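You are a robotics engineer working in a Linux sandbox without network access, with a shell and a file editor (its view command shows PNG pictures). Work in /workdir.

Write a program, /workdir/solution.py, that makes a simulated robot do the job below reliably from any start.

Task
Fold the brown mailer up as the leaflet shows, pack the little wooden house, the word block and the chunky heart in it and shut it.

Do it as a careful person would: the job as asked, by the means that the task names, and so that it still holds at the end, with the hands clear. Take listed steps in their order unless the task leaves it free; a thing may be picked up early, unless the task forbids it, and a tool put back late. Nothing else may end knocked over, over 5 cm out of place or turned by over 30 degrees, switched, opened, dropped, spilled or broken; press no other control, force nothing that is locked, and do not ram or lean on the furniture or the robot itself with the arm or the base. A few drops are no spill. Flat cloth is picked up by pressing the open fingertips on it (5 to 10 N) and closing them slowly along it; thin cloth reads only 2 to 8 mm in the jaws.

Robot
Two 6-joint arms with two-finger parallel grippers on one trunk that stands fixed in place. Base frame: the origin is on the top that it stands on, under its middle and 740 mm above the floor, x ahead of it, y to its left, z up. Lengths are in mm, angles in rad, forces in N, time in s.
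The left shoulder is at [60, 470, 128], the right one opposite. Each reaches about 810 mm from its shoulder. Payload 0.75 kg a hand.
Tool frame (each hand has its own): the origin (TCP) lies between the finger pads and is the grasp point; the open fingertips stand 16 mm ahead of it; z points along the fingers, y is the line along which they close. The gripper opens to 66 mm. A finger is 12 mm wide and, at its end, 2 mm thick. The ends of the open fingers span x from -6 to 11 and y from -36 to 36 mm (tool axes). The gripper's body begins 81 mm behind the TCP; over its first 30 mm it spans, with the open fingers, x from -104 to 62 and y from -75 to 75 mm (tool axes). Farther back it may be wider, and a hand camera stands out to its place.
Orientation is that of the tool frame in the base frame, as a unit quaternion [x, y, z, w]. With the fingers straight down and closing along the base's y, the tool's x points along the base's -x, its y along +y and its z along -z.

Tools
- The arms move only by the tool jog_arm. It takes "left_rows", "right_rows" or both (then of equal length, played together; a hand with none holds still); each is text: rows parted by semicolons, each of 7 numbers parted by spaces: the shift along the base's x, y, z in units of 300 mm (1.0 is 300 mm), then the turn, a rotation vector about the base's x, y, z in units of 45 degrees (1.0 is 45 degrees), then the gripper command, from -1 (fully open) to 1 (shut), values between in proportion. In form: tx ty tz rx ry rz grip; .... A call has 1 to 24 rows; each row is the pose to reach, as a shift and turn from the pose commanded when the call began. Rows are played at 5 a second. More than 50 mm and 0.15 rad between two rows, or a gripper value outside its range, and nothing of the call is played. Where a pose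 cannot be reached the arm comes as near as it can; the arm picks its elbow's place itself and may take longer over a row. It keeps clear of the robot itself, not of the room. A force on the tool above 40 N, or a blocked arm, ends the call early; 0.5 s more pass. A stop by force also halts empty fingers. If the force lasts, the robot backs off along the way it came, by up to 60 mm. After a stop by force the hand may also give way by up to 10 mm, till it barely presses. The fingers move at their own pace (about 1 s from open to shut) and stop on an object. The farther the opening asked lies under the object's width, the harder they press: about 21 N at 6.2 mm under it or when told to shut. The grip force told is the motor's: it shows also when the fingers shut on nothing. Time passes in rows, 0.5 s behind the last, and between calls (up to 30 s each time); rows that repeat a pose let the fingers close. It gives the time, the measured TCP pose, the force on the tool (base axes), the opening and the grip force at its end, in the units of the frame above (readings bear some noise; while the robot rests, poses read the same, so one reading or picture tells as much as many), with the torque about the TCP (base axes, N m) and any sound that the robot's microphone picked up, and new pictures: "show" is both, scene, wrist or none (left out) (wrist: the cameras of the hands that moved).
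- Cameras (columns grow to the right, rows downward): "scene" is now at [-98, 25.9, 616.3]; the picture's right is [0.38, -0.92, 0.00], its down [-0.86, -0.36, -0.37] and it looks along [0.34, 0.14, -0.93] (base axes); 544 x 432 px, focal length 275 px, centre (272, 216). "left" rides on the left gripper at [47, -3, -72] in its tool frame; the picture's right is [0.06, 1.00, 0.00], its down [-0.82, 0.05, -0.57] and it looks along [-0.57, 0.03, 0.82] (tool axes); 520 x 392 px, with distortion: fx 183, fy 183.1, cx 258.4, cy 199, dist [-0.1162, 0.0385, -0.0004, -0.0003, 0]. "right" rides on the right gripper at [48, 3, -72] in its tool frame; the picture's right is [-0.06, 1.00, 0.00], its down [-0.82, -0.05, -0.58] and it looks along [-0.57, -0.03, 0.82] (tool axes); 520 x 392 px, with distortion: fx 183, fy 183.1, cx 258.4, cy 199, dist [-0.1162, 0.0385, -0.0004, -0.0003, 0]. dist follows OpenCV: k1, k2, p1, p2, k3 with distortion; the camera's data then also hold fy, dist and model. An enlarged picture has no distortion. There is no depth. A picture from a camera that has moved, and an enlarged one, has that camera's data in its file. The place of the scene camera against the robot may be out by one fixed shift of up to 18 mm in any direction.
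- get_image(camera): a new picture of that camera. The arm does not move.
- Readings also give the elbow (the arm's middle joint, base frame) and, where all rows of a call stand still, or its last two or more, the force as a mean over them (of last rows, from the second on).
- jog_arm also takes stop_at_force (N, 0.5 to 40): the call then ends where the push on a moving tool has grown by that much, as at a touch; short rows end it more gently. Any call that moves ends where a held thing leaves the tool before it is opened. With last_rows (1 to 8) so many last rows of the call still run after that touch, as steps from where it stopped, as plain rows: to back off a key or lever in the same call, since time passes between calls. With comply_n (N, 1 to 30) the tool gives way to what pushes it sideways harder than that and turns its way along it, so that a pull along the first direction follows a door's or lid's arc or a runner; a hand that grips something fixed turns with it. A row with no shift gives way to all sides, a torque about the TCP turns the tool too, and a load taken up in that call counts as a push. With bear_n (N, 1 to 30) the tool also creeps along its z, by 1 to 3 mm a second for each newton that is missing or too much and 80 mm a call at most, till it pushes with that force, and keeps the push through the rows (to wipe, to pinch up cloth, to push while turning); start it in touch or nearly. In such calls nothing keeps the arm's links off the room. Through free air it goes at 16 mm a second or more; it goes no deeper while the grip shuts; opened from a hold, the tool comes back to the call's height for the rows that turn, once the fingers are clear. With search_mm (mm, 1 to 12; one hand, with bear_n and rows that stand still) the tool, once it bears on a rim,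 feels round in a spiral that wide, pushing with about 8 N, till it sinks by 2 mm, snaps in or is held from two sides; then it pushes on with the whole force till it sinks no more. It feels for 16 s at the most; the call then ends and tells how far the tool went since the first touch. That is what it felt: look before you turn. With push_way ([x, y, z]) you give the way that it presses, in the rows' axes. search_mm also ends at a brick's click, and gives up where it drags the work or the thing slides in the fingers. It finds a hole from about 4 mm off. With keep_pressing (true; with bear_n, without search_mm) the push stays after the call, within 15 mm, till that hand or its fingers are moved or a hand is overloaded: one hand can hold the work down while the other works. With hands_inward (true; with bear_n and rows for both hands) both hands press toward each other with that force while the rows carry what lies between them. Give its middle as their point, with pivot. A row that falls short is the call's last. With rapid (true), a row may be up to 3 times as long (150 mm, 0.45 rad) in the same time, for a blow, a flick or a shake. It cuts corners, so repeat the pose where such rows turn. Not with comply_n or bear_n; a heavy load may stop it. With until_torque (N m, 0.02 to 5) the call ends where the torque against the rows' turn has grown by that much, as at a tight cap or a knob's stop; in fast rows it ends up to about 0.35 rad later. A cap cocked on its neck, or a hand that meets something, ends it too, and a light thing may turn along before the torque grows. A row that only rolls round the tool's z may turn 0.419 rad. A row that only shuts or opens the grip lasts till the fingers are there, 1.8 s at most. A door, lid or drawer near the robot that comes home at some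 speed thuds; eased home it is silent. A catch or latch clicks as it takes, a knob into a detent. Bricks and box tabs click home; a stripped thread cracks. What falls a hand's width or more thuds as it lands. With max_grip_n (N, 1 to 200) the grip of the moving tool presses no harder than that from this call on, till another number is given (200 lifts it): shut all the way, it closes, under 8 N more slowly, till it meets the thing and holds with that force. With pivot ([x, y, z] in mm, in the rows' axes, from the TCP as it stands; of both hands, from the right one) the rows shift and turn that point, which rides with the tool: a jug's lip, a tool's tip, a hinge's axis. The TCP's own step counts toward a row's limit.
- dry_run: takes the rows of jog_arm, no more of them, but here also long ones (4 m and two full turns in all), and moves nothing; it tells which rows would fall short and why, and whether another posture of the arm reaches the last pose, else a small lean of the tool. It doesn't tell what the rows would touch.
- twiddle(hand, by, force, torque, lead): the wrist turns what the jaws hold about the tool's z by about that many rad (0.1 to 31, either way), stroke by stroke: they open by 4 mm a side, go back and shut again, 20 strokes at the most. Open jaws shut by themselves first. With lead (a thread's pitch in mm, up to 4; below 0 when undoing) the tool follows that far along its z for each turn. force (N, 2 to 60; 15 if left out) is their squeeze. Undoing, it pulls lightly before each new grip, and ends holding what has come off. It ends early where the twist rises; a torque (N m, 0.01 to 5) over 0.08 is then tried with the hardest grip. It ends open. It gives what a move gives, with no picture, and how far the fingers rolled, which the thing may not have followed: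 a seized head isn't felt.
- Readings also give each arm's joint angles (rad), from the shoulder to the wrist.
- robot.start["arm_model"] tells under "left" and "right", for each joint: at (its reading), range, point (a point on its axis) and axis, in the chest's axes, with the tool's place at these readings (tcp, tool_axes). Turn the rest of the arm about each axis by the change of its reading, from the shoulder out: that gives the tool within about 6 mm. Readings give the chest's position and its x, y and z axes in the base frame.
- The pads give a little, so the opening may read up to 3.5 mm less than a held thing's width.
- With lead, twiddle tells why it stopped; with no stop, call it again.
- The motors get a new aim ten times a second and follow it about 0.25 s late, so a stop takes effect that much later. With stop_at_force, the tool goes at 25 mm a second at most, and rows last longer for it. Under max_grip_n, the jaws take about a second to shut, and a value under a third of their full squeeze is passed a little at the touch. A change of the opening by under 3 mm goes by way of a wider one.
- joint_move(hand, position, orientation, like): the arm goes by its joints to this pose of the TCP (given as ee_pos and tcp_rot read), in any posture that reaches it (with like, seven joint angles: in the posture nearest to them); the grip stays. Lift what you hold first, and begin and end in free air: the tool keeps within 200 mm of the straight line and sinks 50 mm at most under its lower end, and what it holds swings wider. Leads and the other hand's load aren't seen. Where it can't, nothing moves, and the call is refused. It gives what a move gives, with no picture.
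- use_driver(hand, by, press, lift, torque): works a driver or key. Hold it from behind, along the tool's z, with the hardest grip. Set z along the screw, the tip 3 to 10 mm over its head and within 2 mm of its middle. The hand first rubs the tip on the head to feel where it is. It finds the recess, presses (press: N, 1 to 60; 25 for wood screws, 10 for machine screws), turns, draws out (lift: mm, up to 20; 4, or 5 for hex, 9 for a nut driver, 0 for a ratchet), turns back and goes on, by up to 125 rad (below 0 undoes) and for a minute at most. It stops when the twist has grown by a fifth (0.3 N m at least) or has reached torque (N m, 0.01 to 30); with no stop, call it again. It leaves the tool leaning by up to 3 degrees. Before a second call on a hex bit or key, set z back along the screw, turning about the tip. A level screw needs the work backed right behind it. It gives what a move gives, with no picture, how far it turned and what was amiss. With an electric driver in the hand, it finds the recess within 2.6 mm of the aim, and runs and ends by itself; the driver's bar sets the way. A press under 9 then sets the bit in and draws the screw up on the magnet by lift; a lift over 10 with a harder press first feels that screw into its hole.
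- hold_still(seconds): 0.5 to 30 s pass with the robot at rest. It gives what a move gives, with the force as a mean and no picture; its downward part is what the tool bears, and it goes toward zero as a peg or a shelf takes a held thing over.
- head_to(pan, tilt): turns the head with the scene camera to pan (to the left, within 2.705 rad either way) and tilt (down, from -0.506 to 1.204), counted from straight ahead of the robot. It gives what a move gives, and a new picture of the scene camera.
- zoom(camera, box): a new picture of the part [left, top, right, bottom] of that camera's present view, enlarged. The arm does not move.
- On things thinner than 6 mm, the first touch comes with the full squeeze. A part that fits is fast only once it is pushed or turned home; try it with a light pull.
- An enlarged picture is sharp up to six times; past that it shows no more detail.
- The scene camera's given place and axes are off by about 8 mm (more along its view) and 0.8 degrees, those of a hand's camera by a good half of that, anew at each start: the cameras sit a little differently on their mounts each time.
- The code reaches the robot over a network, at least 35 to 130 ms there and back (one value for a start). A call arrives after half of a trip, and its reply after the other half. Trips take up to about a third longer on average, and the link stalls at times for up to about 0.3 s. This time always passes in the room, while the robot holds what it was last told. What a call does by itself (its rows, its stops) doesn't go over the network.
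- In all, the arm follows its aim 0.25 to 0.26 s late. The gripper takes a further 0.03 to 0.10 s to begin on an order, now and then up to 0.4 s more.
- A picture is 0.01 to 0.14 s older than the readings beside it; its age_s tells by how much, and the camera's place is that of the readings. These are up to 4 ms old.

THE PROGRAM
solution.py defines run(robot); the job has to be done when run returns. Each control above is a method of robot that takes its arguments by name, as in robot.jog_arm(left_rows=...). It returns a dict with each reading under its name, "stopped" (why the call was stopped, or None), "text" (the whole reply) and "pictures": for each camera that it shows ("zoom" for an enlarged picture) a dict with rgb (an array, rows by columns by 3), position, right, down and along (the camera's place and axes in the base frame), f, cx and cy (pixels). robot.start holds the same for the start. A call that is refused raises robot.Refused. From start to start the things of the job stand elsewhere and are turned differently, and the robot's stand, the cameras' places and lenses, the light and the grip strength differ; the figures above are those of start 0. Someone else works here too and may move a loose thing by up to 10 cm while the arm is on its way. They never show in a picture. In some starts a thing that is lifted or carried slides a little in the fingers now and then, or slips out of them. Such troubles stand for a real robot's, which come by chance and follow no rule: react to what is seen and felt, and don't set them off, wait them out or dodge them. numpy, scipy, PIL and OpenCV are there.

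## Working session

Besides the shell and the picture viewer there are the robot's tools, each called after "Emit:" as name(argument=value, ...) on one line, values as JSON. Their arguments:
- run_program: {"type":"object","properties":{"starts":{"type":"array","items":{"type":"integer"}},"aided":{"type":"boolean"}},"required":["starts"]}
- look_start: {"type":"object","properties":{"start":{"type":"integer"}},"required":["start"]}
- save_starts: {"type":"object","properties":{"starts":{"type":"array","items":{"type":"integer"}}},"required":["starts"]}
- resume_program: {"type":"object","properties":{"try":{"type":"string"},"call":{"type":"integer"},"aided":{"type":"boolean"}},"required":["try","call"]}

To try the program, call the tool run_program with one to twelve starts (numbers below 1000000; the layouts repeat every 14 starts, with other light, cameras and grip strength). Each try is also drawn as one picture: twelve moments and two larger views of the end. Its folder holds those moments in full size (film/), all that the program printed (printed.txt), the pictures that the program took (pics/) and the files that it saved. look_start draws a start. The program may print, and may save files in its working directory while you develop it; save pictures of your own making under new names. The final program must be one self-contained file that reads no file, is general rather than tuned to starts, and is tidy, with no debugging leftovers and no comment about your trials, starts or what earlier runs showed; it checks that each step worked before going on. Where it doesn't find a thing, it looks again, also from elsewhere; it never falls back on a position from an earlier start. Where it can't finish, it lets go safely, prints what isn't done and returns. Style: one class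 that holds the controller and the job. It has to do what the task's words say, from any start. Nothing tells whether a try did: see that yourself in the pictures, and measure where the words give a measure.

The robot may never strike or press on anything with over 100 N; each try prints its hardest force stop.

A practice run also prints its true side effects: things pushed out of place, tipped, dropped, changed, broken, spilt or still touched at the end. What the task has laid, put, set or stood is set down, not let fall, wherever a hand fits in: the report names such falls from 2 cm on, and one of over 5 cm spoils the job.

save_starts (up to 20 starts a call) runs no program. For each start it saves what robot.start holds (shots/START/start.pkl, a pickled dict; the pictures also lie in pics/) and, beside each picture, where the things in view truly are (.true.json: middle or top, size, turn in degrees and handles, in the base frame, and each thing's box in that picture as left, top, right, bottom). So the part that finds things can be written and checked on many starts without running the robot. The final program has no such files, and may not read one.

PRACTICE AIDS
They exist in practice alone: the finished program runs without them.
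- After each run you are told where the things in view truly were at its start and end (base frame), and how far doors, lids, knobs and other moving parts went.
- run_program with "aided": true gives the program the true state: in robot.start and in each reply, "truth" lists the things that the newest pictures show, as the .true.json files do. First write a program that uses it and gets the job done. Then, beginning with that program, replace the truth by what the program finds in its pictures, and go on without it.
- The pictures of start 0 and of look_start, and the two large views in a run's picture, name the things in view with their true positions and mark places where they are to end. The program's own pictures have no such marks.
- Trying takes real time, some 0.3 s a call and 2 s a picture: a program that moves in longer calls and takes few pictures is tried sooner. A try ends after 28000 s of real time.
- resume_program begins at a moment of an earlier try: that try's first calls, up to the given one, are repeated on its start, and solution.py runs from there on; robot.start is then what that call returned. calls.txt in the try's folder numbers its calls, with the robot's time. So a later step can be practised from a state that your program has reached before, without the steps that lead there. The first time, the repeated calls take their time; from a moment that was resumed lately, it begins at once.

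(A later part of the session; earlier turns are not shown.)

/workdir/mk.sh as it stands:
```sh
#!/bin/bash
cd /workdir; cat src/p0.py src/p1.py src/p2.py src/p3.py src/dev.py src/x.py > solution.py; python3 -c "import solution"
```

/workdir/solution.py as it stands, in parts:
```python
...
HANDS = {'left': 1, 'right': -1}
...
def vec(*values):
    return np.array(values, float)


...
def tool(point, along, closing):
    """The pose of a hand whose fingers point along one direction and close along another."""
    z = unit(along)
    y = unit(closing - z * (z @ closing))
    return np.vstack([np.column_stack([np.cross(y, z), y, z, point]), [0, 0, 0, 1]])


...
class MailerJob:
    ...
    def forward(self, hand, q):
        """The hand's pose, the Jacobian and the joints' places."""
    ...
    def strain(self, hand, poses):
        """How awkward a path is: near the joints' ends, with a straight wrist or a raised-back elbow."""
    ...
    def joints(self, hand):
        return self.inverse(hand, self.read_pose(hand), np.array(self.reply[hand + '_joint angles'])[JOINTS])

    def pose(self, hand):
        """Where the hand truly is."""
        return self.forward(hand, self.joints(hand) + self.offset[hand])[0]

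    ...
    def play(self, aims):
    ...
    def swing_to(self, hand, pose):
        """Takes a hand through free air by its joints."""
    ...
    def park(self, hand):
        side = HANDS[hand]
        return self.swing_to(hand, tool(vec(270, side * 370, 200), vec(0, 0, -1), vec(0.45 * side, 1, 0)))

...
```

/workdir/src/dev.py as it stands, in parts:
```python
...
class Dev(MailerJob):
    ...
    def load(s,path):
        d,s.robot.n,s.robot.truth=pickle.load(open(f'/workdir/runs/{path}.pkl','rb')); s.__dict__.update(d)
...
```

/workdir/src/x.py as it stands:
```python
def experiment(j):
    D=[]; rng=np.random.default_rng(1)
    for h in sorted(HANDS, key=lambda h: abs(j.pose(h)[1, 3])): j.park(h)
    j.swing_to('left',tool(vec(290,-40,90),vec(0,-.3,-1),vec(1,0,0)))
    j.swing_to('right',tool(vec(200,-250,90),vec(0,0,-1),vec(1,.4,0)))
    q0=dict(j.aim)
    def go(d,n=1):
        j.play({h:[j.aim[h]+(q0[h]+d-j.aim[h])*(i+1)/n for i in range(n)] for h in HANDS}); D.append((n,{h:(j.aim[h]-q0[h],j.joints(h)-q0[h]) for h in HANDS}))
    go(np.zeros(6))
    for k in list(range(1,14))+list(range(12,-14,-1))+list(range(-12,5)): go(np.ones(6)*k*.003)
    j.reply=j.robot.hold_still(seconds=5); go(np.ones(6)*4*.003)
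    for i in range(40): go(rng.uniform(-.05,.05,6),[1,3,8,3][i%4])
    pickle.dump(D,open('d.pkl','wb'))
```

Emit:
run_program(starts=[1,7])

```text
start 1: the program crashed; ended at 84 s after 84 calls; force stops 0; side effects: none; picture: runs/016_start1/film.png
truly, at the start (base frame, mm): brown mailer middle [250.0, -113.0, 2.0], turned 86.0 degrees; little wooden house middle [217.0, 333.0, 13.0], turned -3.0 degrees; brown mailer inside top [246.0, -112.0, 3.0], turned 86.0 degrees; word block middle [297.0, 337.0, 13.0], turned -92.0 degrees; chunky heart middle [136.0, 329.0, 13.0], turned -79.0 degrees; order tray middle [217.0, 333.0, 8.0], turned -87.0 degrees; brown mailer left inner wall middle [237.0, -295.0, 2.0], turned to 0.0 degrees (shut 90.0, open 0.0); brown mailer left front ear middle [321.0, -228.0, 2.0], turned to -0.0 degrees (shut 90.0, open 0.0); brown mailer left wall top middle [239.0, -264.0, 2.0], turned to 0.0 degrees (shut 90.0, open 0.0); brown mailer left outer wall middle [241.0, -232.0, 2.0], turned to -0.0 degrees (shut 90.0, open 0.0); brown mailer right inner wall middle [262.0, 69.0, 2.0], turned to 0.0 degrees (shut 90.0, open 0.0); brown mailer left back ear middle [162.0, -217.0, 2.0], turned to 0.0 degrees (shut 90.0, open 0.0); brown mailer front wall middle [330.0, -118.0, 2.0], turned to 0.0 degrees (shut 90.0, open 0.0); brown mailer right wall top middle [260.0, 38.0, 2.0], turned to 0.0 degrees (shut 90.0, open 0.0); brown mailer right front ear middle [337.0, -8.0, 2.0], turned to -0.0 degrees (shut 90.0, open 0.0); brown mailer right outer wall middle [258.0, 6.0, 2.0], turned to -0.0 degrees (shut 90.0, open 0.0)
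truly, at the end (base frame, mm): brown mailer middle [250.0, -113.0, 2.0], turned 86.0 degrees; little wooden house middle [217.0, 333.0, 13.0], turned -3.0 degrees; brown mailer inside top [246.0, -112.0, 3.0], turned 86.0 degrees; word block middle [297.0, 337.0, 13.0], turned -92.0 degrees; chunky heart middle [136.0, 329.0, 13.0], turned -79.0 degrees; brown mailer right outer wall middle [258.0, 6.0, 2.0], turned to -0.0 degrees (shut 90.0, open 0.0); brown mailer right front ear middle [337.0, -8.0, 2.0], turned to -0.0 degrees (shut 90.0, open 0.0); brown mailer left wall top middle [239.0, -264.0, 2.0], turned to 0.0 degrees (shut 90.0, open 0.0); brown mailer left back ear middle [162.0, -217.0, 2.0], turned to 0.0 degrees (shut 90.0, open 0.0); brown mailer left outer wall middle [241.0, -232.0, 2.0], turned to -0.0 degrees (shut 90.0, open 0.0); brown mailer right wall top middle [260.0, 38.0, 2.0], turned to 0.0 degrees (shut 90.0, open 0.0); brown mailer left inner wall middle [237.0, -295.0, 2.0], turned to 0.0 degrees (shut 90.0, open 0.0); brown mailer front wall middle [330.0, -118.0, 2.0], turned to 0.0 degrees (shut 90.0, open 0.0); brown mailer right inner wall middle [262.0, 69.0, 2.0], turned to 0.0 degrees (shut 90.0, open 0.0); brown mailer right back ear middle [178.0, 3.0, 2.0], turned to 0.0 degrees (shut 90.0, open 0.0); brown mailer left lid wing middle [82.0, -201.0, 2.0], turned to 0.0 degrees (shut 90.0, open 0.0)
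truly, parts that move: brown mailer left inner wall turns from 90 (shut) to 0 (open) degrees: 0 at the start, 0 to 0 on the way, 0 at the end; brown mailer left front ear turns from 90 (shut) to 0 (open) degrees: -0 at the start, -0 to -0 on the way, -0 at the end; brown mailer left wall top turns from 90 (shut) to 0 (open) degrees: 0 at the start, 0 to 0 on the way, 0 at the end; brown mailer left outer wall turns from 90 (shut) to 0 (open) degrees: -0 at the start, -0 to -0 on the way, -0 at the end; brown mailer right inner wall turns from 90 (shut) to 0 (open) degrees: 0 at the start, 0 to 0 on the way, 0 at the end; brown mailer left back ear turns from 90 (shut) to 0 (open) degrees: 0 at the start, 0 to 0 on the way, 0 at the end; brown mailer front wall turns from 90 (shut) to 0 (open) degrees: 0 at the start, 0 to 0 on the way, 0 at the end; brown mailer right wall top turns from 90 (shut) to 0 (open) degrees: 0 at the start, 0 to 0 on the way, 0 at the end
REFUSED 84 jog_arm row 1 steps farther than a row can; nothing moved
Traceback (most recent call last):
  File "solution.py", line 577, in run
    try: experiment(j)
         ~~~~~~~~~~^^^
  File "solution.py", line 591, in experiment
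    for i in range(40): go(rng.uniform(-.05,.05,6),[1,3,8,3][i%4])
                        ~~^^^^^^^^^^^^^^^^^^^^^^^^^^^^^^^^^^^^^^^^
  File "solution.py", line 587, in go
    j.play({h:[j.aim[h]+(q0[h]+d-j.aim[h])*(i+1)/n for i in range(n)] for h in HANDS}); D.append((n,{h:(j.aim[h]-q0[h],j.joints(h)-q0[h]) for h in HANDS}))
    ~~~~~~^^^^^^^^^^^^^^^^^^^^^^^^^^^^^^^^^^^^^^^^^^^^^^^^^^^^^^^^^^^^^^^^^^^^^^^^^^^^
  File "solution.py", line 310, in play
    self.reply = self.robot.jog_arm(**rows)
                 ~~~~~~~~~~~~~~~~~~^^^^^^^^
  File "solution.py", line 539, in f
    try: rep=getattr(s._r,k)(**kw)
             ~~~~~~~~~~~~~~~^^^^^^
Refused: row 1 steps farther than a row can; nothing moved

start 7: the program crashed; ended at 93 s after 84 calls; force stops 0; side effects: none; picture: runs/016_start7/film.png
truly, at the start (base frame, mm): brown mailer middle [132.0, -144.0, 2.0], turned 78.0 degrees; little wooden house middle [83.0, 265.0, 13.0], turned -164.0 degrees; brown mailer inside top [128.0, -143.0, 3.0], turned 78.0 degrees; word block middle [8.0, 236.0, 13.0], turned 107.0 degrees; chunky heart middle [158.0, 296.0, 13.0], turned 120.0 degrees; brown mailer right front ear middle [233.0, -52.0, 2.0], turned to -0.0 degrees (shut 90.0, open 0.0); brown mailer right inner wall middle [170.0, 35.0, 2.0], turned to 0.0 degrees (shut 90.0, open 0.0); brown mailer right wall top middle [164.0, 4.0, 2.0], turned to 0.0 degrees (shut 90.0, open 0.0); brown mailer right outer wall middle [157.0, -27.0, 2.0], turned to -0.0 degrees (shut 90.0, open 0.0); brown mailer front wall middle [211.0, -160.0, 2.0], turned to 0.0 degrees (shut 90.0, open 0.0); brown mailer right back ear middle [77.0, -19.0, 2.0], turned to 0.0 degrees (shut 90.0, open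 0.0); brown mailer back wall middle [53.0, -127.0, 2.0], turned to -0.0 degrees (shut 90.0, open 0.0); order tray middle [83.0, 265.0, 8.0], turned 112.0 degrees; brown mailer left front ear middle [187.0, -268.0, 2.0], turned to -0.0 degrees (shut 90.0, open 0.0); brown mailer left outer wall middle [108.0, -261.0, 2.0], turned to -0.0 degrees (shut 90.0, open 0.0); brown mailer lid middle [-25.0, -110.0, 2.0], turned to -0.0 degrees (shut 90.0, open 0.0)
truly, at the end (base frame, mm): brown mailer middle [132.0, -144.0, 2.0], turned 78.0 degrees; little wooden house middle [83.0, 265.0, 13.0], turned -164.0 degrees; brown mailer inside top [128.0, -143.0, 3.0], turned 78.0 degrees; word block middle [8.0, 236.0, 13.0], turned 107.0 degrees; chunky heart middle [158.0, 296.0, 13.0], turned 120.0 degrees; brown mailer right front ear middle [233.0, -52.0, 2.0], turned to -0.0 degrees (shut 90.0, open 0.0); brown mailer left front ear middle [187.0, -268.0, 2.0], turned to -0.0 degrees (shut 90.0, open 0.0); brown mailer front wall middle [211.0, -160.0, 2.0], turned to 0.0 degrees (shut 90.0, open 0.0); brown mailer left outer wall middle [108.0, -261.0, 2.0], turned to -0.0 degrees (shut 90.0, open 0.0); brown mailer left wall top middle [101.0, -292.0, 2.0], turned to 0.0 degrees (shut 90.0, open 0.0); brown mailer right outer wall middle [157.0, -27.0, 2.0], turned to -0.0 degrees (shut 90.0, open 0.0); brown mailer right wall top middle [164.0, 4.0, 2.0], turned to 0.0 degrees (shut 90.0, open 0.0); brown mailer right inner wall middle [170.0, 35.0, 2.0], turned to 0.0 degrees (shut 90.0, open 0.0); brown mailer left inner wall middle [94.0, -322.0, 2.0], turned to 0.0 degrees (shut 90.0, open 0.0); brown mailer left back ear middle [32.0, -235.0, 2.0], turned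 to 0.0 degrees (shut 90.0, open 0.0); brown mailer back wall middle [53.0, -127.0, 2.0], turned to -0.0 degrees (shut 90.0, open 0.0)
truly, parts that move: brown mailer right front ear turns from 90 (shut) to 0 (open) degrees: -0 at the start, -0 to -0 on the way, -0 at the end; brown mailer right inner wall turns from 90 (shut) to 0 (open) degrees: 0 at the start, 0 to 0 on the way, 0 at the end; brown mailer right wall top turns from 90 (shut) to 0 (open) degrees: 0 at the start, 0 to 0 on the way, 0 at the end; brown mailer right outer wall turns from 90 (shut) to 0 (open) degrees: -0 at the start, -0 to -0 on the way, -0 at the end; brown mailer front wall turns from 90 (shut) to 0 (open) degrees: 0 at the start, 0 to 0 on the way, 0 at the end; brown mailer right back ear turns from 90 (shut) to 0 (open) degrees: 0 at the start, 0 to 0 on the way, 0 at the end; brown mailer back wall turns from 90 (shut) to 0 (open) degrees: -0 at the start, -0 to -0 on the way, -0 at the end; brown mailer left front ear turns from 90 (shut) to 0 (open) degrees: -0 at the start, -0 to -0 on the way, -0 at the end
REFUSED 84 jog_arm row 1 steps farther than a row can; nothing moved
Traceback (most recent call last):
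  File "solution.py", line 577, in run
    try: experiment(j)
         ~~~~~~~~~~^^^
  File "solution.py", line 591, in experiment
    for i in range(40): go(rng.uniform(-.05,.05,6),[1,3,8,3][i%4])
                        ~~^^^^^^^^^^^^^^^^^^^^^^^^^^^^^^^^^^^^^^^^
  File "solution.py", line 587, in go
    j.play({h:[j.aim[h]+(q0[h]+d-j.aim[h])*(i+1)/n for i in range(n)] for h in HANDS}); D.append((n,{h:(j.aim[h]-q0[h],j.joints(h)-q0[h]) for h in HANDS}))
    ~~~~~~^^^^^^^^^^^^^^^^^^^^^^^^^^^^^^^^^^^^^^^^^^^^^^^^^^^^^^^^^^^^^^^^^^^^^^^^^^^^
  File "solution.py", line 310, in play
    self.reply = self.robot.jog_arm(**rows)
                 ~~~~~~~~~~~~~~~~~~^^^^^^^^
  File "solution.py", line 539, in f
    try: rep=getattr(s._r,k)(**kw)
             ~~~~~~~~~~~~~~~^^^^^^
Refused: row 1 steps farther than a row can; nothing moved
```

```bash
cd /workdir; sed -i 's/rng.uniform(-.05,.05,6),\[1,3,8,3\]/rng.uniform(-.05,.05,6),[2,4,10,4]/' src/x.py; ./mk.sh; cat > an.py <<'E'
import pickle,sys,numpy as np
np.set_printoptions(precision=1,suppress=True,linewidth=200)
D=pickle.load(open(f'runs/{sys.argv[1]}/d.pkl','rb'))
for i,(n,d) in enumerate(D[:58]):
    if i%1==0: print(i,round(d['left'][0][0]*1000),'L q',d['left'][1]*1000,'  R q',d['right'][1]*1000)
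for h in ('left','right'):
    A=np.array([d[h][0] for n,d in D[57:]])*1000; Q=np.array([d[h][1] for n,d in D[57:]])*1000; dA=np.diff(A,axis=0); E=(A-Q)[1:]; N=np.array([n for n,d in D[58:]])
    for k in range(6):
        s=np.sign(dA[:,k]); m=abs(dA[:,k])>25
        out=[]
        for n in (2,4,10):
            mm=m&(N==n); c=np.linalg.lstsq(np.c_[s[mm],np.ones(mm.sum())],E[mm,k],rcond=None)[0]; out+= [c,round((E[mm,k]-c[0]*s[mm]-c[1]).std(),1)]
        print(h,k,*out)
E
```

```text
(no output)
```

Emit:
run_program(starts=[1], aided=true)

```text
start 1: the program ran to its end; ended at 122 s after 103 calls; force stops 0; side effects: none; picture: runs/017_start1/film.png
truly, at the start (base frame, mm): brown mailer middle [250.0, -113.0, 2.0], turned 86.0 degrees; little wooden house middle [217.0, 333.0, 13.0], turned -3.0 degrees; brown mailer inside top [246.0, -112.0, 3.0], turned 86.0 degrees; word block middle [297.0, 337.0, 13.0], turned -92.0 degrees; chunky heart middle [136.0, 329.0, 13.0], turned -79.0 degrees; order tray middle [217.0, 333.0, 8.0], turned -87.0 degrees; brown mailer left inner wall middle [237.0, -295.0, 2.0], turned to 0.0 degrees (shut 90.0, open 0.0); brown mailer left front ear middle [321.0, -228.0, 2.0], turned to -0.0 degrees (shut 90.0, open 0.0); brown mailer left wall top middle [239.0, -264.0, 2.0], turned to 0.0 degrees (shut 90.0, open 0.0); brown mailer left outer wall middle [241.0, -232.0, 2.0], turned to -0.0 degrees (shut 90.0, open 0.0); brown mailer right inner wall middle [262.0, 69.0, 2.0], turned to 0.0 degrees (shut 90.0, open 0.0); brown mailer left back ear middle [162.0, -217.0, 2.0], turned to 0.0 degrees (shut 90.0, open 0.0); brown mailer front wall middle [330.0, -118.0, 2.0], turned to 0.0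 degrees (shut 90.0, open 0.0); brown mailer right wall top middle [260.0, 38.0, 2.0], turned to 0.0 degrees (shut 90.0, open 0.0); brown mailer right front ear middle [337.0, -8.0, 2.0], turned to -0.0 degrees (shut 90.0, open 0.0); brown mailer right outer wall middle [258.0, 6.0, 2.0], turned to -0.0 degrees (shut 90.0, open 0.0)
truly, at the end (base frame, mm): brown mailer middle [250.0, -113.0, 2.0], turned 86.0 degrees; little wooden house middle [217.0, 333.0, 13.0], turned -3.0 degrees; brown mailer inside top [246.0, -112.0, 3.0], turned 86.0 degrees; word block middle [297.0, 337.0, 13.0], turned -92.0 degrees; chunky heart middle [136.0, 329.0, 13.0], turned -79.0 degrees; brown mailer right outer wall middle [258.0, 6.0, 2.0], turned to -0.0 degrees (shut 90.0, open 0.0); brown mailer left back ear middle [162.0, -217.0, 2.0], turned to 0.0 degrees (shut 90.0, open 0.0); brown mailer right wall top middle [260.0, 38.0, 2.0], turned to 0.0 degrees (shut 90.0, open 0.0); brown mailer left wall top middle [239.0, -264.0, 2.0], turned to 0.0 degrees (shut 90.0, open 0.0); brown mailer right front ear middle [337.0, -8.0, 2.0], turned to -0.0 degrees (shut 90.0, open 0.0); brown mailer left outer wall middle [241.0, -232.0, 2.0], turned to -0.0 degrees (shut 90.0, open 0.0); brown mailer left inner wall middle [237.0, -295.0, 2.0], turned to 0.0 degrees (shut 90.0, open 0.0); brown mailer right back ear middle [178.0, 3.0, 2.0], turned to 0.0 degrees (shut 90.0, open 0.0); brown mailer right inner wall middle [262.0, 69.0, 2.0], turned to 0.0 degrees (shut 90.0, open 0.0); brown mailer front wall middle [330.0, -118.0, 2.0], turned to 0.0 degrees (shut 90.0, open 0.0); brown mailer back wall middle [169.0, -107.0, 2.0], turned to -0.0 degrees (shut 90.0, open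 0.0)
truly, parts that move: brown mailer left inner wall turns from 90 (shut) to 0 (open) degrees: 0 at the start, 0 to 0 on the way, 0 at the end; brown mailer left front ear turns from 90 (shut) to 0 (open) degrees: -0 at the start, -0 to -0 on the way, -0 at the end; brown mailer left wall top turns from 90 (shut) to 0 (open) degrees: 0 at the start, 0 to 0 on the way, 0 at the end; brown mailer left outer wall turns from 90 (shut) to 0 (open) degrees: -0 at the start, -0 to -0 on the way, -0 at the end; brown mailer right inner wall turns from 90 (shut) to 0 (open) degrees: 0 at the start, 0 to 0 on the way, 0 at the end; brown mailer left back ear turns from 90 (shut) to 0 (open) degrees: 0 at the start, 0 to 0 on the way, 0 at the end; brown mailer front wall turns from 90 (shut) to 0 (open) degrees: 0 at the start, 0 to 0 on the way, 0 at the end; brown mailer right wall top turns from 90 (shut) to 0 (open) degrees: 0 at the start, 0 to 0 on the way, 0 at the end
```

```bash
cd /workdir; python3 an.py 017_start1
```

```text
0 0 L q [ 0.4  3.3 14.  -7.3  2.3 10.3]   R q [ 1.8 -2.  -2.1 -4.4  4.2  1.5]
1 3 L q [ 1.   7.9 12.9  1.5  2.9  3.6]   R q [ 2.4  4.4 -0.5  0.3  4.1  3. ]
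2 6 L q [ 5.6 12.4  9.   2.1  7.5  8.3]   R q [2.5 4.9 7.6 5.  3.4 1. ]
3 9 L q [ 6.2 14.6 11.2  8.   7.8  8.1]   R q [ 5.   7.6 11.4  9.7  2.7  1.5]
4 12 L q [ 8.2 15.8 15.7 10.3  9.5  9.2]   R q [ 8.8 10.6 12.8 12.3  6.3  4.2]
5 15 L q [14.  16.6 21.5 13.   7.3 14.8]   R q [11.4 13.9 17.8 15.1  9.9  8.2]
6 18 L q [15.8 24.2 21.2 15.3 21.8 17.9]   R q [16.6 15.6 19.6 17.7 10.2  9.5]
7 21 L q [18.9 25.7 26.7 19.1 19.7 19.1]   R q [24.7 17.8 24.3 16.9 15.2 27.9]
8 24 L q [22.  28.1 33.3 19.8 18.8 18.4]   R q [24.3 24.1 24.4 22.  20.6 26.4]
9 27 L q [24.  28.1 36.3 23.9 22.5 20.6]   R q [24.1 24.7 28.2 26.6 19.9 25.8]
10 30 L q [29.2 31.2 36.6 25.6 27.1 33.8]   R q [27.2 33.9 27.1 28.1 29.8 29.5]
11 33 L q [29.4 35.4 35.3 31.8 28.8 31.9]   R q [28.5 33.3 31.8 32.8 29.4 28.6]
12 36 L q [33.3 39.6 41.4 36.1 31.4 35.1]   R q [36.4 35.  34.5 32.  32.9 36.8]
13 39 L q [37.6 41.2 46.1 36.4 32.5 38.9]   R q [39.7 43.4 35.7 35.8 41.1 36.7]
14 36 L q [38.4 40.7 47.2 35.6 36.2 40.2]   R q [38.  43.  36.5 35.5 40.9 33.5]
15 33 L q [36.3 43.  43.7 28.9 37.7 39.1]   R q [36.8 43.7 36.  33.  38.9 33.4]
16 30 L q [32.5 42.  44.7 29.8 32.1 33.1]   R q [30.2 42.8 38.1 34.2 33.8 26.1]
17 27 L q [30.6 41.6 39.1 26.8 29.1 29.7]   R q [26.1 42.3 37.  33.5 31.3 24. ]
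18 24 L q [28.2 43.2 31.  20.9 31.6 27.1]   R q [27.1 42.  36.9 24.3 24.1 26.2]
19 21 L q [23.5 41.9 31.  19.3 19.7 22. ]   R q [27.  43.4 30.2 17.3 25.8 26.6]
20 18 L q [21.3 41.3 25.1 18.  22.6 21. ]   R q [21.1 42.2 29.8 18.7 21.3 21.7]
21 15 L q [17.  42.2 21.9 14.4 18.5 16.4]   R q [16.8 40.8 25.3 17.8 19.3 17.8]
22 12 L q [15.2 41.5 22.2  9.3 16.4 16.1]   R q [13.1 38.8 21.1 14.8 17.7 13.9]
23 9 L q [12.3 41.6 17.5  8.  15.7 12.5]   R q [ 8.1 33.3 20.3 11.7 12.1  9.2]
24 6 L q [ 9.3 40.3 13.8  5.8 13.3 10.4]   R q [ 3.8 30.3 16.8  8.9 10.7  6.1]
25 3 L q [ 4.7 40.3 11.7  4.9 10.4  6.1]   R q [ 3.2 29.3 12.2  6.3  8.4  6.7]
26 0 L q [ 2.5 40.2  9.7  0.8  5.7  5. ]   R q [ 1.7 24.4 11.7  1.2 -0.1  0.2]
27 -3 L q [-0.3 39.1  6.5  1.2  2.   0.7]   R q [-5.6 21.7  9.7  0.8 -1.4 -7. ]
28 -6 L q [-1.9 39.6 -2.8 -8.   3.2 -0.1]   R q [-5.2 19.   5.8 -3.8 -2.8 -2.9]
29 -9 L q [-6.6 38.3 -3.9 -8.7  0.5 -4.6]   R q [-9.6 12.6  5.3 -6.5 -9.7 -8.8]
30 -12 L q [ -7.6  38.   -5.4 -15.3  -6.   -6.6]   R q [-16.2  12.3  -2.7  -6.6  -9.6 -15.4]
31 -15 L q [-11.6  34.6  -4.9 -16.5 -10.3 -11.7]   R q [-13.8   9.1  -6.1 -13.4 -10.8 -11.8]
32 -18 L q [-16.7  32.   -8.  -15.3 -12.3 -18.4]   R q [-15.4   6.5  -8.3 -18.  -14.  -11.4]
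33 -21 L q [-16.9  29.9 -11.2 -24.1 -13.3 -15.5]   R q [-22.9   4.5 -10.7 -17.9 -17.7 -20.6]
34 -24 L q [-22.1  29.  -22.1 -24.2 -12.9 -21.4]   R q [-22.7  -2.4 -11.  -22.5 -24.5 -18.4]
35 -27 L q [-22.9  23.6 -22.7 -31.8 -19.6 -22.7]   R q [-26.3  -1.8 -17.6 -26.6 -22.6 -28.7]
36 -30 L q [-27.5  21.6 -23.5 -29.6 -22.4 -31. ]   R q [-31.1  -5.6 -18.4 -26.3 -26.1 -32.5]
37 -33 L q [-28.6  16.2 -20.4 -33.9 -29.1 -32.4]   R q [-33.1  -8.4 -22.9 -28.4 -30.9 -33.6]
38 -36 L q [-33.5  16.4 -30.  -35.4 -29.  -36.3]   R q [-33.   -9.5 -27.5 -32.7 -33.1 -34.5]
39 -39 L q [-34.9  13.2 -33.2 -42.9 -33.3 -33.8]   R q [-35.6 -16.9 -29.1 -36.9 -38.3 -34.3]
40 -36 L q [-35.   11.9 -32.2 -38.7 -34.2 -33.8]   R q [-35.9 -17.8 -29.6 -34.6 -38.8 -33.9]
41 -33 L q [-35.6  10.5 -30.  -34.2 -35.8 -35.9]   R q [-34.2 -17.4 -30.6 -37.  -32.1 -31.3]
42 -30 L q [-31.8  11.3 -29.2 -33.6 -31.9 -33.6]   R q [-31.1 -19.  -28.4 -35.1 -32.6 -29. ]
43 -27 L q [-28.1  10.7 -22.7 -32.7 -30.3 -29. ]   R q [-31.4 -18.9 -26.3 -26.2 -32.9 -30.2]
44 -24 L q [-26.8  10.  -14.1 -24.  -30.3 -28. ]   R q [-25.9 -19.7 -24.7 -24.4 -23.6 -25.6]
45 -21 L q [-23.    9.5  -9.7 -23.9 -30.7 -24.5]   R q [-23.6 -18.8 -22.2 -20.1 -20.9 -25.1]
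46 -18 L q [-18.1  10.5 -12.8 -25.8 -21.1 -16.9]   R q [-17.3 -17.6 -16.5 -20.4 -19.8 -18.6]
47 -15 L q [-17.9  11.6 -13.6 -18.1 -17.  -17.5]   R q [-15.7 -14.7 -16.6 -15.9 -14.5 -20. ]
48 -12 L q [-12.6  10.9 -11.  -15.8 -14.3 -12.9]   R q [-14.9 -14.9 -10.4 -13.8 -14.5 -17.3]
49 -9 L q [-10.5   9.3  -4.9 -13.3 -15.9  -9.1]   R q [ -8.9 -10.5  -5.8 -11.7 -13.5  -4.8]
50 -6 L q [ -7.1  10.4  -3.4 -11.2  -9.   -7.5]   R q [-6.9 -5.7 -7.5 -7.2 -8.6 -3.2]
51 -3 L q [-5.8 10.6 -1.4 -4.9 -4.8 -8.1]   R q [ -6.7  -7.   -2.3  -2.7 -10.6  -2.1]
52 0 L q [-2.8 10.2  7.2 -0.6 -4.4 -4.1]   R q [-1.4  2.1 -1.3 -2.2 -0.8  4.6]
53 3 L q [ 0.8 10.4 11.1  0.2 -3.2  0.4]   R q [-2.1  2.6  3.   2.4 -1.7  2. ]
54 6 L q [ 2.3 12.2 10.3  5.5  6.6  0.9]   R q [ 7.5  5.6  5.1  2.8  3.3 12.5]
55 9 L q [ 6.  12.2 16.1  7.   7.9  5.2]   R q [ 7.7  7.5 10.   7.6  4.3 13.5]
56 12 L q [ 9.5 16.9 19.4  9.1  7.2  7.5]   R q [11.3 13.7 11.  10.6 11.  15.8]
57 12 L q [12.6 18.2 22.4  7.3  5.1  9.2]   R q [11.9 14.6 14.  10.7 11.1 15.1]
left 0 [3.8 0.2] 0.7 [2.8 0.1] 1.4 [3.  0.2] 1.7
left 1 [ 22.6 -26.7] 1.6 [ 18.1 -27. ] 7.3 [ 23.1 -26.6] 2.6
left 2 [ 8.8 -6.9] 1.7 [ 6.1 -5.5] 4.0 [ 1.8 -4.8] 0.0
left 3 [ 4.4 -1.3] 0.1 [2.9 2.3] 2.4 [2.6 3.1] 2.4
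left 4 [4.1 0.3] 2.5 [ 4.2 -1.1] 5.7 [ 5.7 -1.9] 2.0
left 5 [ 2.2 -2.4] 1.1 [2.8 0.1] 2.2 [ 2.4 -0.3] 0.8
right 0 [3.3 0.5] 1.1 [ 4.  -0.7] 1.6 [ 3.8 -0. ] 1.5
right 1 [  9.8 -10.5] 1.4 [ 11.7 -11.5] 1.7 [ 11.6 -11.2] 1.8
right 2 [ 5.5 -6.2] 0.8 [ 7.2 -5.3] 1.3 [ 8.6 -6.7] 0.0
right 3 [ 2.9 -1. ] 2.2 [2.8 0.6] 1.8 [1.4 1.4] 2.0
right 4 [ 5.6 -1.1] 2.8 [3.2 0.6] 2.6 [2.7 1.7] 0.7
right 5 [ 4.7 -1. ] 1.0 [ 2.6 -1.3] 2.8 [5.1 0. ] 3.9
```

```bash
cd /workdir
cat > src/x.py <<'E'
def experiment(j):
    D=[]; rng=np.random.default_rng(1)
    for h in sorted(HANDS, key=lambda h: abs(j.pose(h)[1, 3])): j.park(h)
    for h in HANDS:
        s=HANDS[h]; n=0
        while n<12:
            P=tool(vec(rng.uniform(170,300),s*rng.uniform(-130,250),rng.uniform(90,200)),vec(*rng.uniform(-.7,.7,2),-1),vec(*rng.normal(size=2),0))
            if j.strain(h,[P])>.6: continue
            n+=1; j.swing_to(h,P); q0=j.aim[h]; sg=rng.choice([-1,1],6); out=[j.joints(h)]
            for d in (-.045,.045,-.03):
                j.play({h:[j.aim[h]+(q0+sg*d-j.aim[h])*(i+1)/4 for i in range(4)]}); out.append(j.aim[h]-j.joints(h))
            D.append((h,q0,sg,out[2],out[3],j.forward(h,q0)))
        j.park(h)
    pickle.dump(D,open('d.pkl','wb'))
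    j.robot.head_to(pan=2.6,tilt=-.4)
E
./mk.sh; cat > an.py <<'E'
import pickle,sys,numpy as np
np.set_printoptions(precision=2,suppress=True,linewidth=200)
def feats(fw):
    P,J,pt=fw; ax=J[3:].T; hand=P[:3,3]-P[:3,2]*130
    cs=[(1,(pt[1]+pt[2])/2,2),(1,(pt[2]+pt[4])/2,4),(1.1,hand,6)]
    return np.array([sum(m*np.cross(c-pt[i],[0,0,-1])@ax[i] for m,c,k in cs if i<k) for i in range(6)])/1000
for run in sys.argv[1:]:
  D=pickle.load(open(f'runs/{run}/d.pkl','rb'))
  for h in('left','right'):
    d=[x for x in D if x[0]==h]; T=np.array([feats(x[5]) for x in d]); B=np.array([(x[3]+x[4])/2 for x in d])*1000; Pl=np.array([(x[3]-x[4])/2*x[2] for x in d])*1000
    s=f'{run} {h[0]}'
    for k in range(6):
        if k in(1,2,3,4):
            X=np.c_[T[:,k],np.ones(len(d))]; c=np.linalg.lstsq(X,B[:,k],rcond=None)[0]; X2=np.abs(X); c2=np.linalg.lstsq(X2,Pl[:,k],rcond=None)[0]
            print(s,k,'tau',T[:,k].min().round(2),T[:,k].max().round(2),'bias',c,(B[:,k]-X@c).std().round(1),'play',c2,(Pl[:,k]-X2@c2).std().round(1),'mean',Pl[:,k].mean().round(1))
        else: print(s,k,B[:,k].mean().round(1),Pl[:,k].mean().round(1),Pl[:,k].std().round(1))
E
```

```text
(no output)
```

Emit:
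run_program(starts=[4,17], aided=true)

```text
start 4: the program ran to its end; ended at 171 s after 101 calls; force stops 0; side effects: none; picture: runs/018_start4/film.png
truly, at the start (base frame, mm): brown mailer middle [210.0, -47.0, 2.0], turned 83.0 degrees; little wooden house middle [73.0, 295.0, 13.0], turned -14.0 degrees; brown mailer inside top [206.0, -47.0, 3.0], turned 83.0 degrees; word block middle [153.0, 283.0, 13.0], turned -103.0 degrees; chunky heart middle [-7.0, 306.0, 13.0], turned -90.0 degrees; order tray middle [73.0, 295.0, 8.0], turned -98.0 degrees; brown mailer left inner wall middle [189.0, -228.0, 2.0], turned to 0.0 degrees (shut 90.0, open 0.0); brown mailer left front ear middle [276.0, -166.0, 2.0], turned to -0.0 degrees (shut 90.0, open 0.0); brown mailer left wall top middle [192.0, -197.0, 2.0], turned to 0.0 degrees (shut 90.0, open 0.0); brown mailer right inner wall middle [232.0, 134.0, 2.0], turned to 0.0 degrees (shut 90.0, open 0.0); brown mailer left outer wall middle [196.0, -166.0, 2.0], turned to -0.0 degrees (shut 90.0, open 0.0); brown mailer right wall top middle [228.0, 103.0, 2.0], turned to 0.0 degrees (shut 90.0, open 0.0); brown mailer right outer wall middle [224.0, 72.0, 2.0], turned to -0.0 degrees (shut 90.0, open 0.0)
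truly, at the end (base frame, mm): brown mailer middle [210.0, -47.0, 2.0], turned 83.0 degrees; brown mailer inside top [206.0, -47.0, 3.0], turned 83.0 degrees; word block middle [153.0, 283.0, 13.0], turned -103.0 degrees; brown mailer left inner wall middle [189.0, -228.0, 2.0], turned to 0.0 degrees (shut 90.0, open 0.0); brown mailer left wall top middle [192.0, -197.0, 2.0], turned to 0.0 degrees (shut 90.0, open 0.0); brown mailer left front ear middle [276.0, -166.0, 2.0], turned to -0.0 degrees (shut 90.0, open 0.0); order tray middle [73.0, 295.0, 8.0], turned -98.0 degrees; brown mailer left outer wall middle [196.0, -166.0, 2.0], turned to -0.0 degrees (shut 90.0, open 0.0); brown mailer right inner wall middle [232.0, 134.0, 2.0], turned to 0.0 degrees (shut 90.0, open 0.0); brown mailer left back ear middle [118.0, -147.0, 2.0], turned to 0.0 degrees (shut 90.0, open 0.0); brown mailer right wall top middle [228.0, 103.0, 2.0], turned to 0.0 degrees (shut 90.0, open 0.0); brown mailer right outer wall middle [224.0, 72.0, 2.0], turned to -0.0 degrees (shut 90.0, open 0.0); brown mailer front wall middle [290.0, -57.0, 2.0], turned to 0.0 degrees (shut 90.0, open 0.0); brown mailer right front ear middle [302.0, 53.0, 2.0], turned to -0.0 degrees (shut 90.0, open 0.0); brown mailer right back ear middle [144.0, 72.0, 2.0], turned to 0.0 degrees (shut 90.0, open 0.0); brown mailer left lid wing middle [39.0, -128.0, 2.0], turned to 0.0 degrees (shut 90.0, open 0.0)
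truly, parts that move: brown mailer left inner wall turns from 90 (shut) to 0 (open) degrees: 0 at the start, 0 to 0 on the way, 0 at the end; brown mailer left front ear turns from 90 (shut) to 0 (open) degrees: -0 at the start, -0 to -0 on the way, -0 at the end; brown mailer left wall top turns from 90 (shut) to 0 (open) degrees: 0 at the start, 0 to 0 on the way, 0 at the end; brown mailer right inner wall turns from 90 (shut) to 0 (open) degrees: 0 at the start, 0 to 0 on the way, 0 at the end; brown mailer left outer wall turns from 90 (shut) to 0 (open) degrees: -0 at the start, -0 to -0 on the way, -0 at the end; brown mailer right wall top turns from 90 (shut) to 0 (open) degrees: 0 at the start, 0 to 0 on the way, 0 at the end; brown mailer right outer wall turns from 90 (shut) to 0 (open) degrees: -0 at the start, -0 to -0 on the way, -0 at the end; brown mailer right front ear turns from 90 (shut) to 0 (open) degrees: -0 at the start, -0 to -0 on the way, -0 at the end

start 17: the program ran to its end; ended at 174 s after 101 calls; force stops 0; side effects: none; picture: runs/018_start17/film.png
truly, at the start (base frame, mm): brown mailer middle [168.0, -125.0, 2.0], turned 101.0 degrees; little wooden house middle [112.0, 300.0, 13.0], turned 159.0 degrees; brown mailer inside top [164.0, -125.0, 3.0], turned 101.0 degrees; word block middle [35.0, 320.0, 13.0], turned 70.0 degrees; chunky heart middle [190.0, 280.0, 13.0], turned 83.0 degrees; brown mailer left inner wall middle [202.0, -304.0, 2.0], turned to 0.0 degrees (shut 90.0, open 0.0); order tray middle [112.0, 300.0, 8.0], turned 75.0 degrees; brown mailer left wall top middle [196.0, -273.0, 2.0], turned to 0.0 degrees (shut 90.0, open 0.0); brown mailer left front ear middle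 [266.0, -218.0, 2.0], turned to -0.0 degrees (shut 90.0, open 0.0); brown mailer left outer wall middle [190.0, -242.0, 2.0], turned to -0.0 degrees (shut 90.0, open 0.0); brown mailer left back ear middle [110.0, -248.0, 2.0], turned to 0.0 degrees (shut 90.0, open 0.0); brown mailer right inner wall middle [134.0, 55.0, 2.0], turned to 0.0 degrees (shut 90.0, open 0.0); brown mailer front wall middle [247.0, -110.0, 2.0], turned to 0.0 degrees (shut 90.0, open 0.0); brown mailer right front ear middle [225.0, -1.0, 2.0], turned to -0.0 degrees (shut 90.0, open 0.0)
truly, at the end (base frame, mm): brown mailer middle [168.0, -125.0, 2.0], turned 101.0 degrees; brown mailer inside top [164.0, -125.0, 3.0], turned 101.0 degrees; chunky heart middle [190.0, 280.0, 13.0], turned 83.0 degrees; brown mailer left inner wall middle [202.0, -304.0, 2.0], turned to 0.0 degrees (shut 90.0, open 0.0); brown mailer left wall top middle [196.0, -273.0, 2.0], turned to 0.0 degrees (shut 90.0, open 0.0); brown mailer left outer wall middle [190.0, -242.0, 2.0], turned to -0.0 degrees (shut 90.0, open 0.0); brown mailer left front ear middle [266.0, -218.0, 2.0], turned to -0.0 degrees (shut 90.0, open 0.0); order tray middle [112.0, 300.0, 8.0], turned 75.0 degrees; brown mailer left back ear middle [110.0, -248.0, 2.0], turned to 0.0 degrees (shut 90.0, open 0.0); brown mailer front wall middle [247.0, -110.0, 2.0], turned to 0.0 degrees (shut 90.0, open 0.0); brown mailer back wall middle [88.0, -140.0, 2.0], turned to -0.0 degrees (shut 90.0, open 0.0); brown mailer lid middle [10.0, -154.0, 2.0], turned to -0.0 degrees (shut 90.0, open 0.0); brown mailer right inner wall middle [134.0, 55.0, 2.0], turned to 0.0 degrees (shut 90.0, open 0.0); brown mailer right wall top middle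 [139.0, 24.0, 2.0], turned to 0.0 degrees (shut 90.0, open 0.0); brown mailer right front ear middle [225.0, -1.0, 2.0], turned to -0.0 degrees (shut 90.0, open 0.0); brown mailer right outer wall middle [145.0, -7.0, 2.0], turned to -0.0 degrees (shut 90.0, open 0.0)
truly, parts that move: brown mailer left inner wall turns from 90 (shut) to 0 (open) degrees: 0 at the start, 0 to 0 on the way, 0 at the end; brown mailer left wall top turns from 90 (shut) to 0 (open) degrees: 0 at the start, 0 to 0 on the way, 0 at the end; brown mailer left front ear turns from 90 (shut) to 0 (open) degrees: -0 at the start, -0 to -0 on the way, -0 at the end; brown mailer left outer wall turns from 90 (shut) to 0 (open) degrees: -0 at the start, -0 to -0 on the way, -0 at the end; brown mailer left back ear turns from 90 (shut) to 0 (open) degrees: 0 at the start, 0 to 0 on the way, 0 at the end; brown mailer right inner wall turns from 90 (shut) to 0 (open) degrees: 0 at the start, 0 to 0 on the way, 0 at the end; brown mailer front wall turns from 90 (shut) to 0 (open) degrees: 0 at the start, 0 to 0 on the way, 0 at the end; brown mailer right front ear turns from 90 (shut) to 0 (open) degrees: -0 at the start, -0 to -0 on the way, -0 at the end
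```

```bash
cd /workdir; python3 an.py 018_start4 018_start17
```

```text
018_start4 l 0 0.6 3.2 1.7
018_start4 l 1 tau 0.35 1.12 bias [-21.62  -3.43] 2.2 play [ 9.51 10.66] 1.7 mean 17.5
018_start4 l 2 tau 0.4 0.52 bias [-52.6   18.44] 2.3 play [-18.19  18.17] 3.0 mean 9.6
018_start4 l 3 tau -0.04 0.04 bias [-103.25   -1.43] 1.3 play [18.52  3.39] 1.8 mean 3.9
018_start4 l 4 tau -0.05 0.04 bias [-20.74   0.13] 1.5 play [-9.06  5.55] 2.5 mean 5.4
018_start4 l 5 0.4 3.3 2.4
018_start4 r 0 0.2 3.8 1.1
018_start4 r 1 tau 0.42 1.15 bias [-24.66  -0.45] 2.4 play [16.74  6.26] 3.4 mean 21.5
018_start4 r 2 tau 0.41 0.51 bias [ 67.47 -37.57] 4.3 play [-18.06  18.5 ] 5.7 mean 10.2
018_start4 r 3 tau -0.06 0.05 bias [-85.65  -0.69] 1.5 play [26.31  2.98] 1.3 mean 3.6
018_start4 r 4 tau -0.05 0.03 bias [-133.92   -1.09] 2.0 play [0.54 6.54] 3.4 mean 6.5
018_start4 r 5 0.6 3.4 2.1
018_start17 l 0 0.1 3.6 1.1
018_start17 l 1 tau 0.35 1.12 bias [-23.23  -2.51] 1.5 play [ 7.67 11.43] 1.7 mean 16.9
018_start17 l 2 tau 0.4 0.52 bias [ 1.62 -6.69] 1.8 play [ 67.04 -22.18] 2.3 mean 9.4
018_start17 l 3 tau -0.04 0.04 bias [-70.26   0.43] 1.6 play [-41.27   5.56] 1.8 mean 4.4
018_start17 l 4 tau -0.05 0.04 bias [-37.1  -0.3] 1.5 play [83.31  3.28] 2.0 mean 4.9
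018_start17 l 5 -0.0 2.4 2.5
018_start17 r 0 0.1 2.9 0.7
018_start17 r 1 tau 0.42 1.15 bias [-23.77  -2.27] 1.6 play [12.29  9.02] 2.4 mean 20.2
018_start17 r 2 tau 0.41 0.51 bias [ 17.35 -12.57] 2.3 play [30.7  -6.45] 4.3 mean 7.6
018_start17 r 3 tau -0.06 0.05 bias [-85.91  -0.21] 1.3 play [38.1   2.76] 1.1 mean 3.7
018_start17 r 4 tau -0.05 0.03 bias [-88.76  -1.35] 2.1 play [-67.6    6.75] 2.8 mean 5.5
018_start17 r 5 -0.0 3.9 1.2
```

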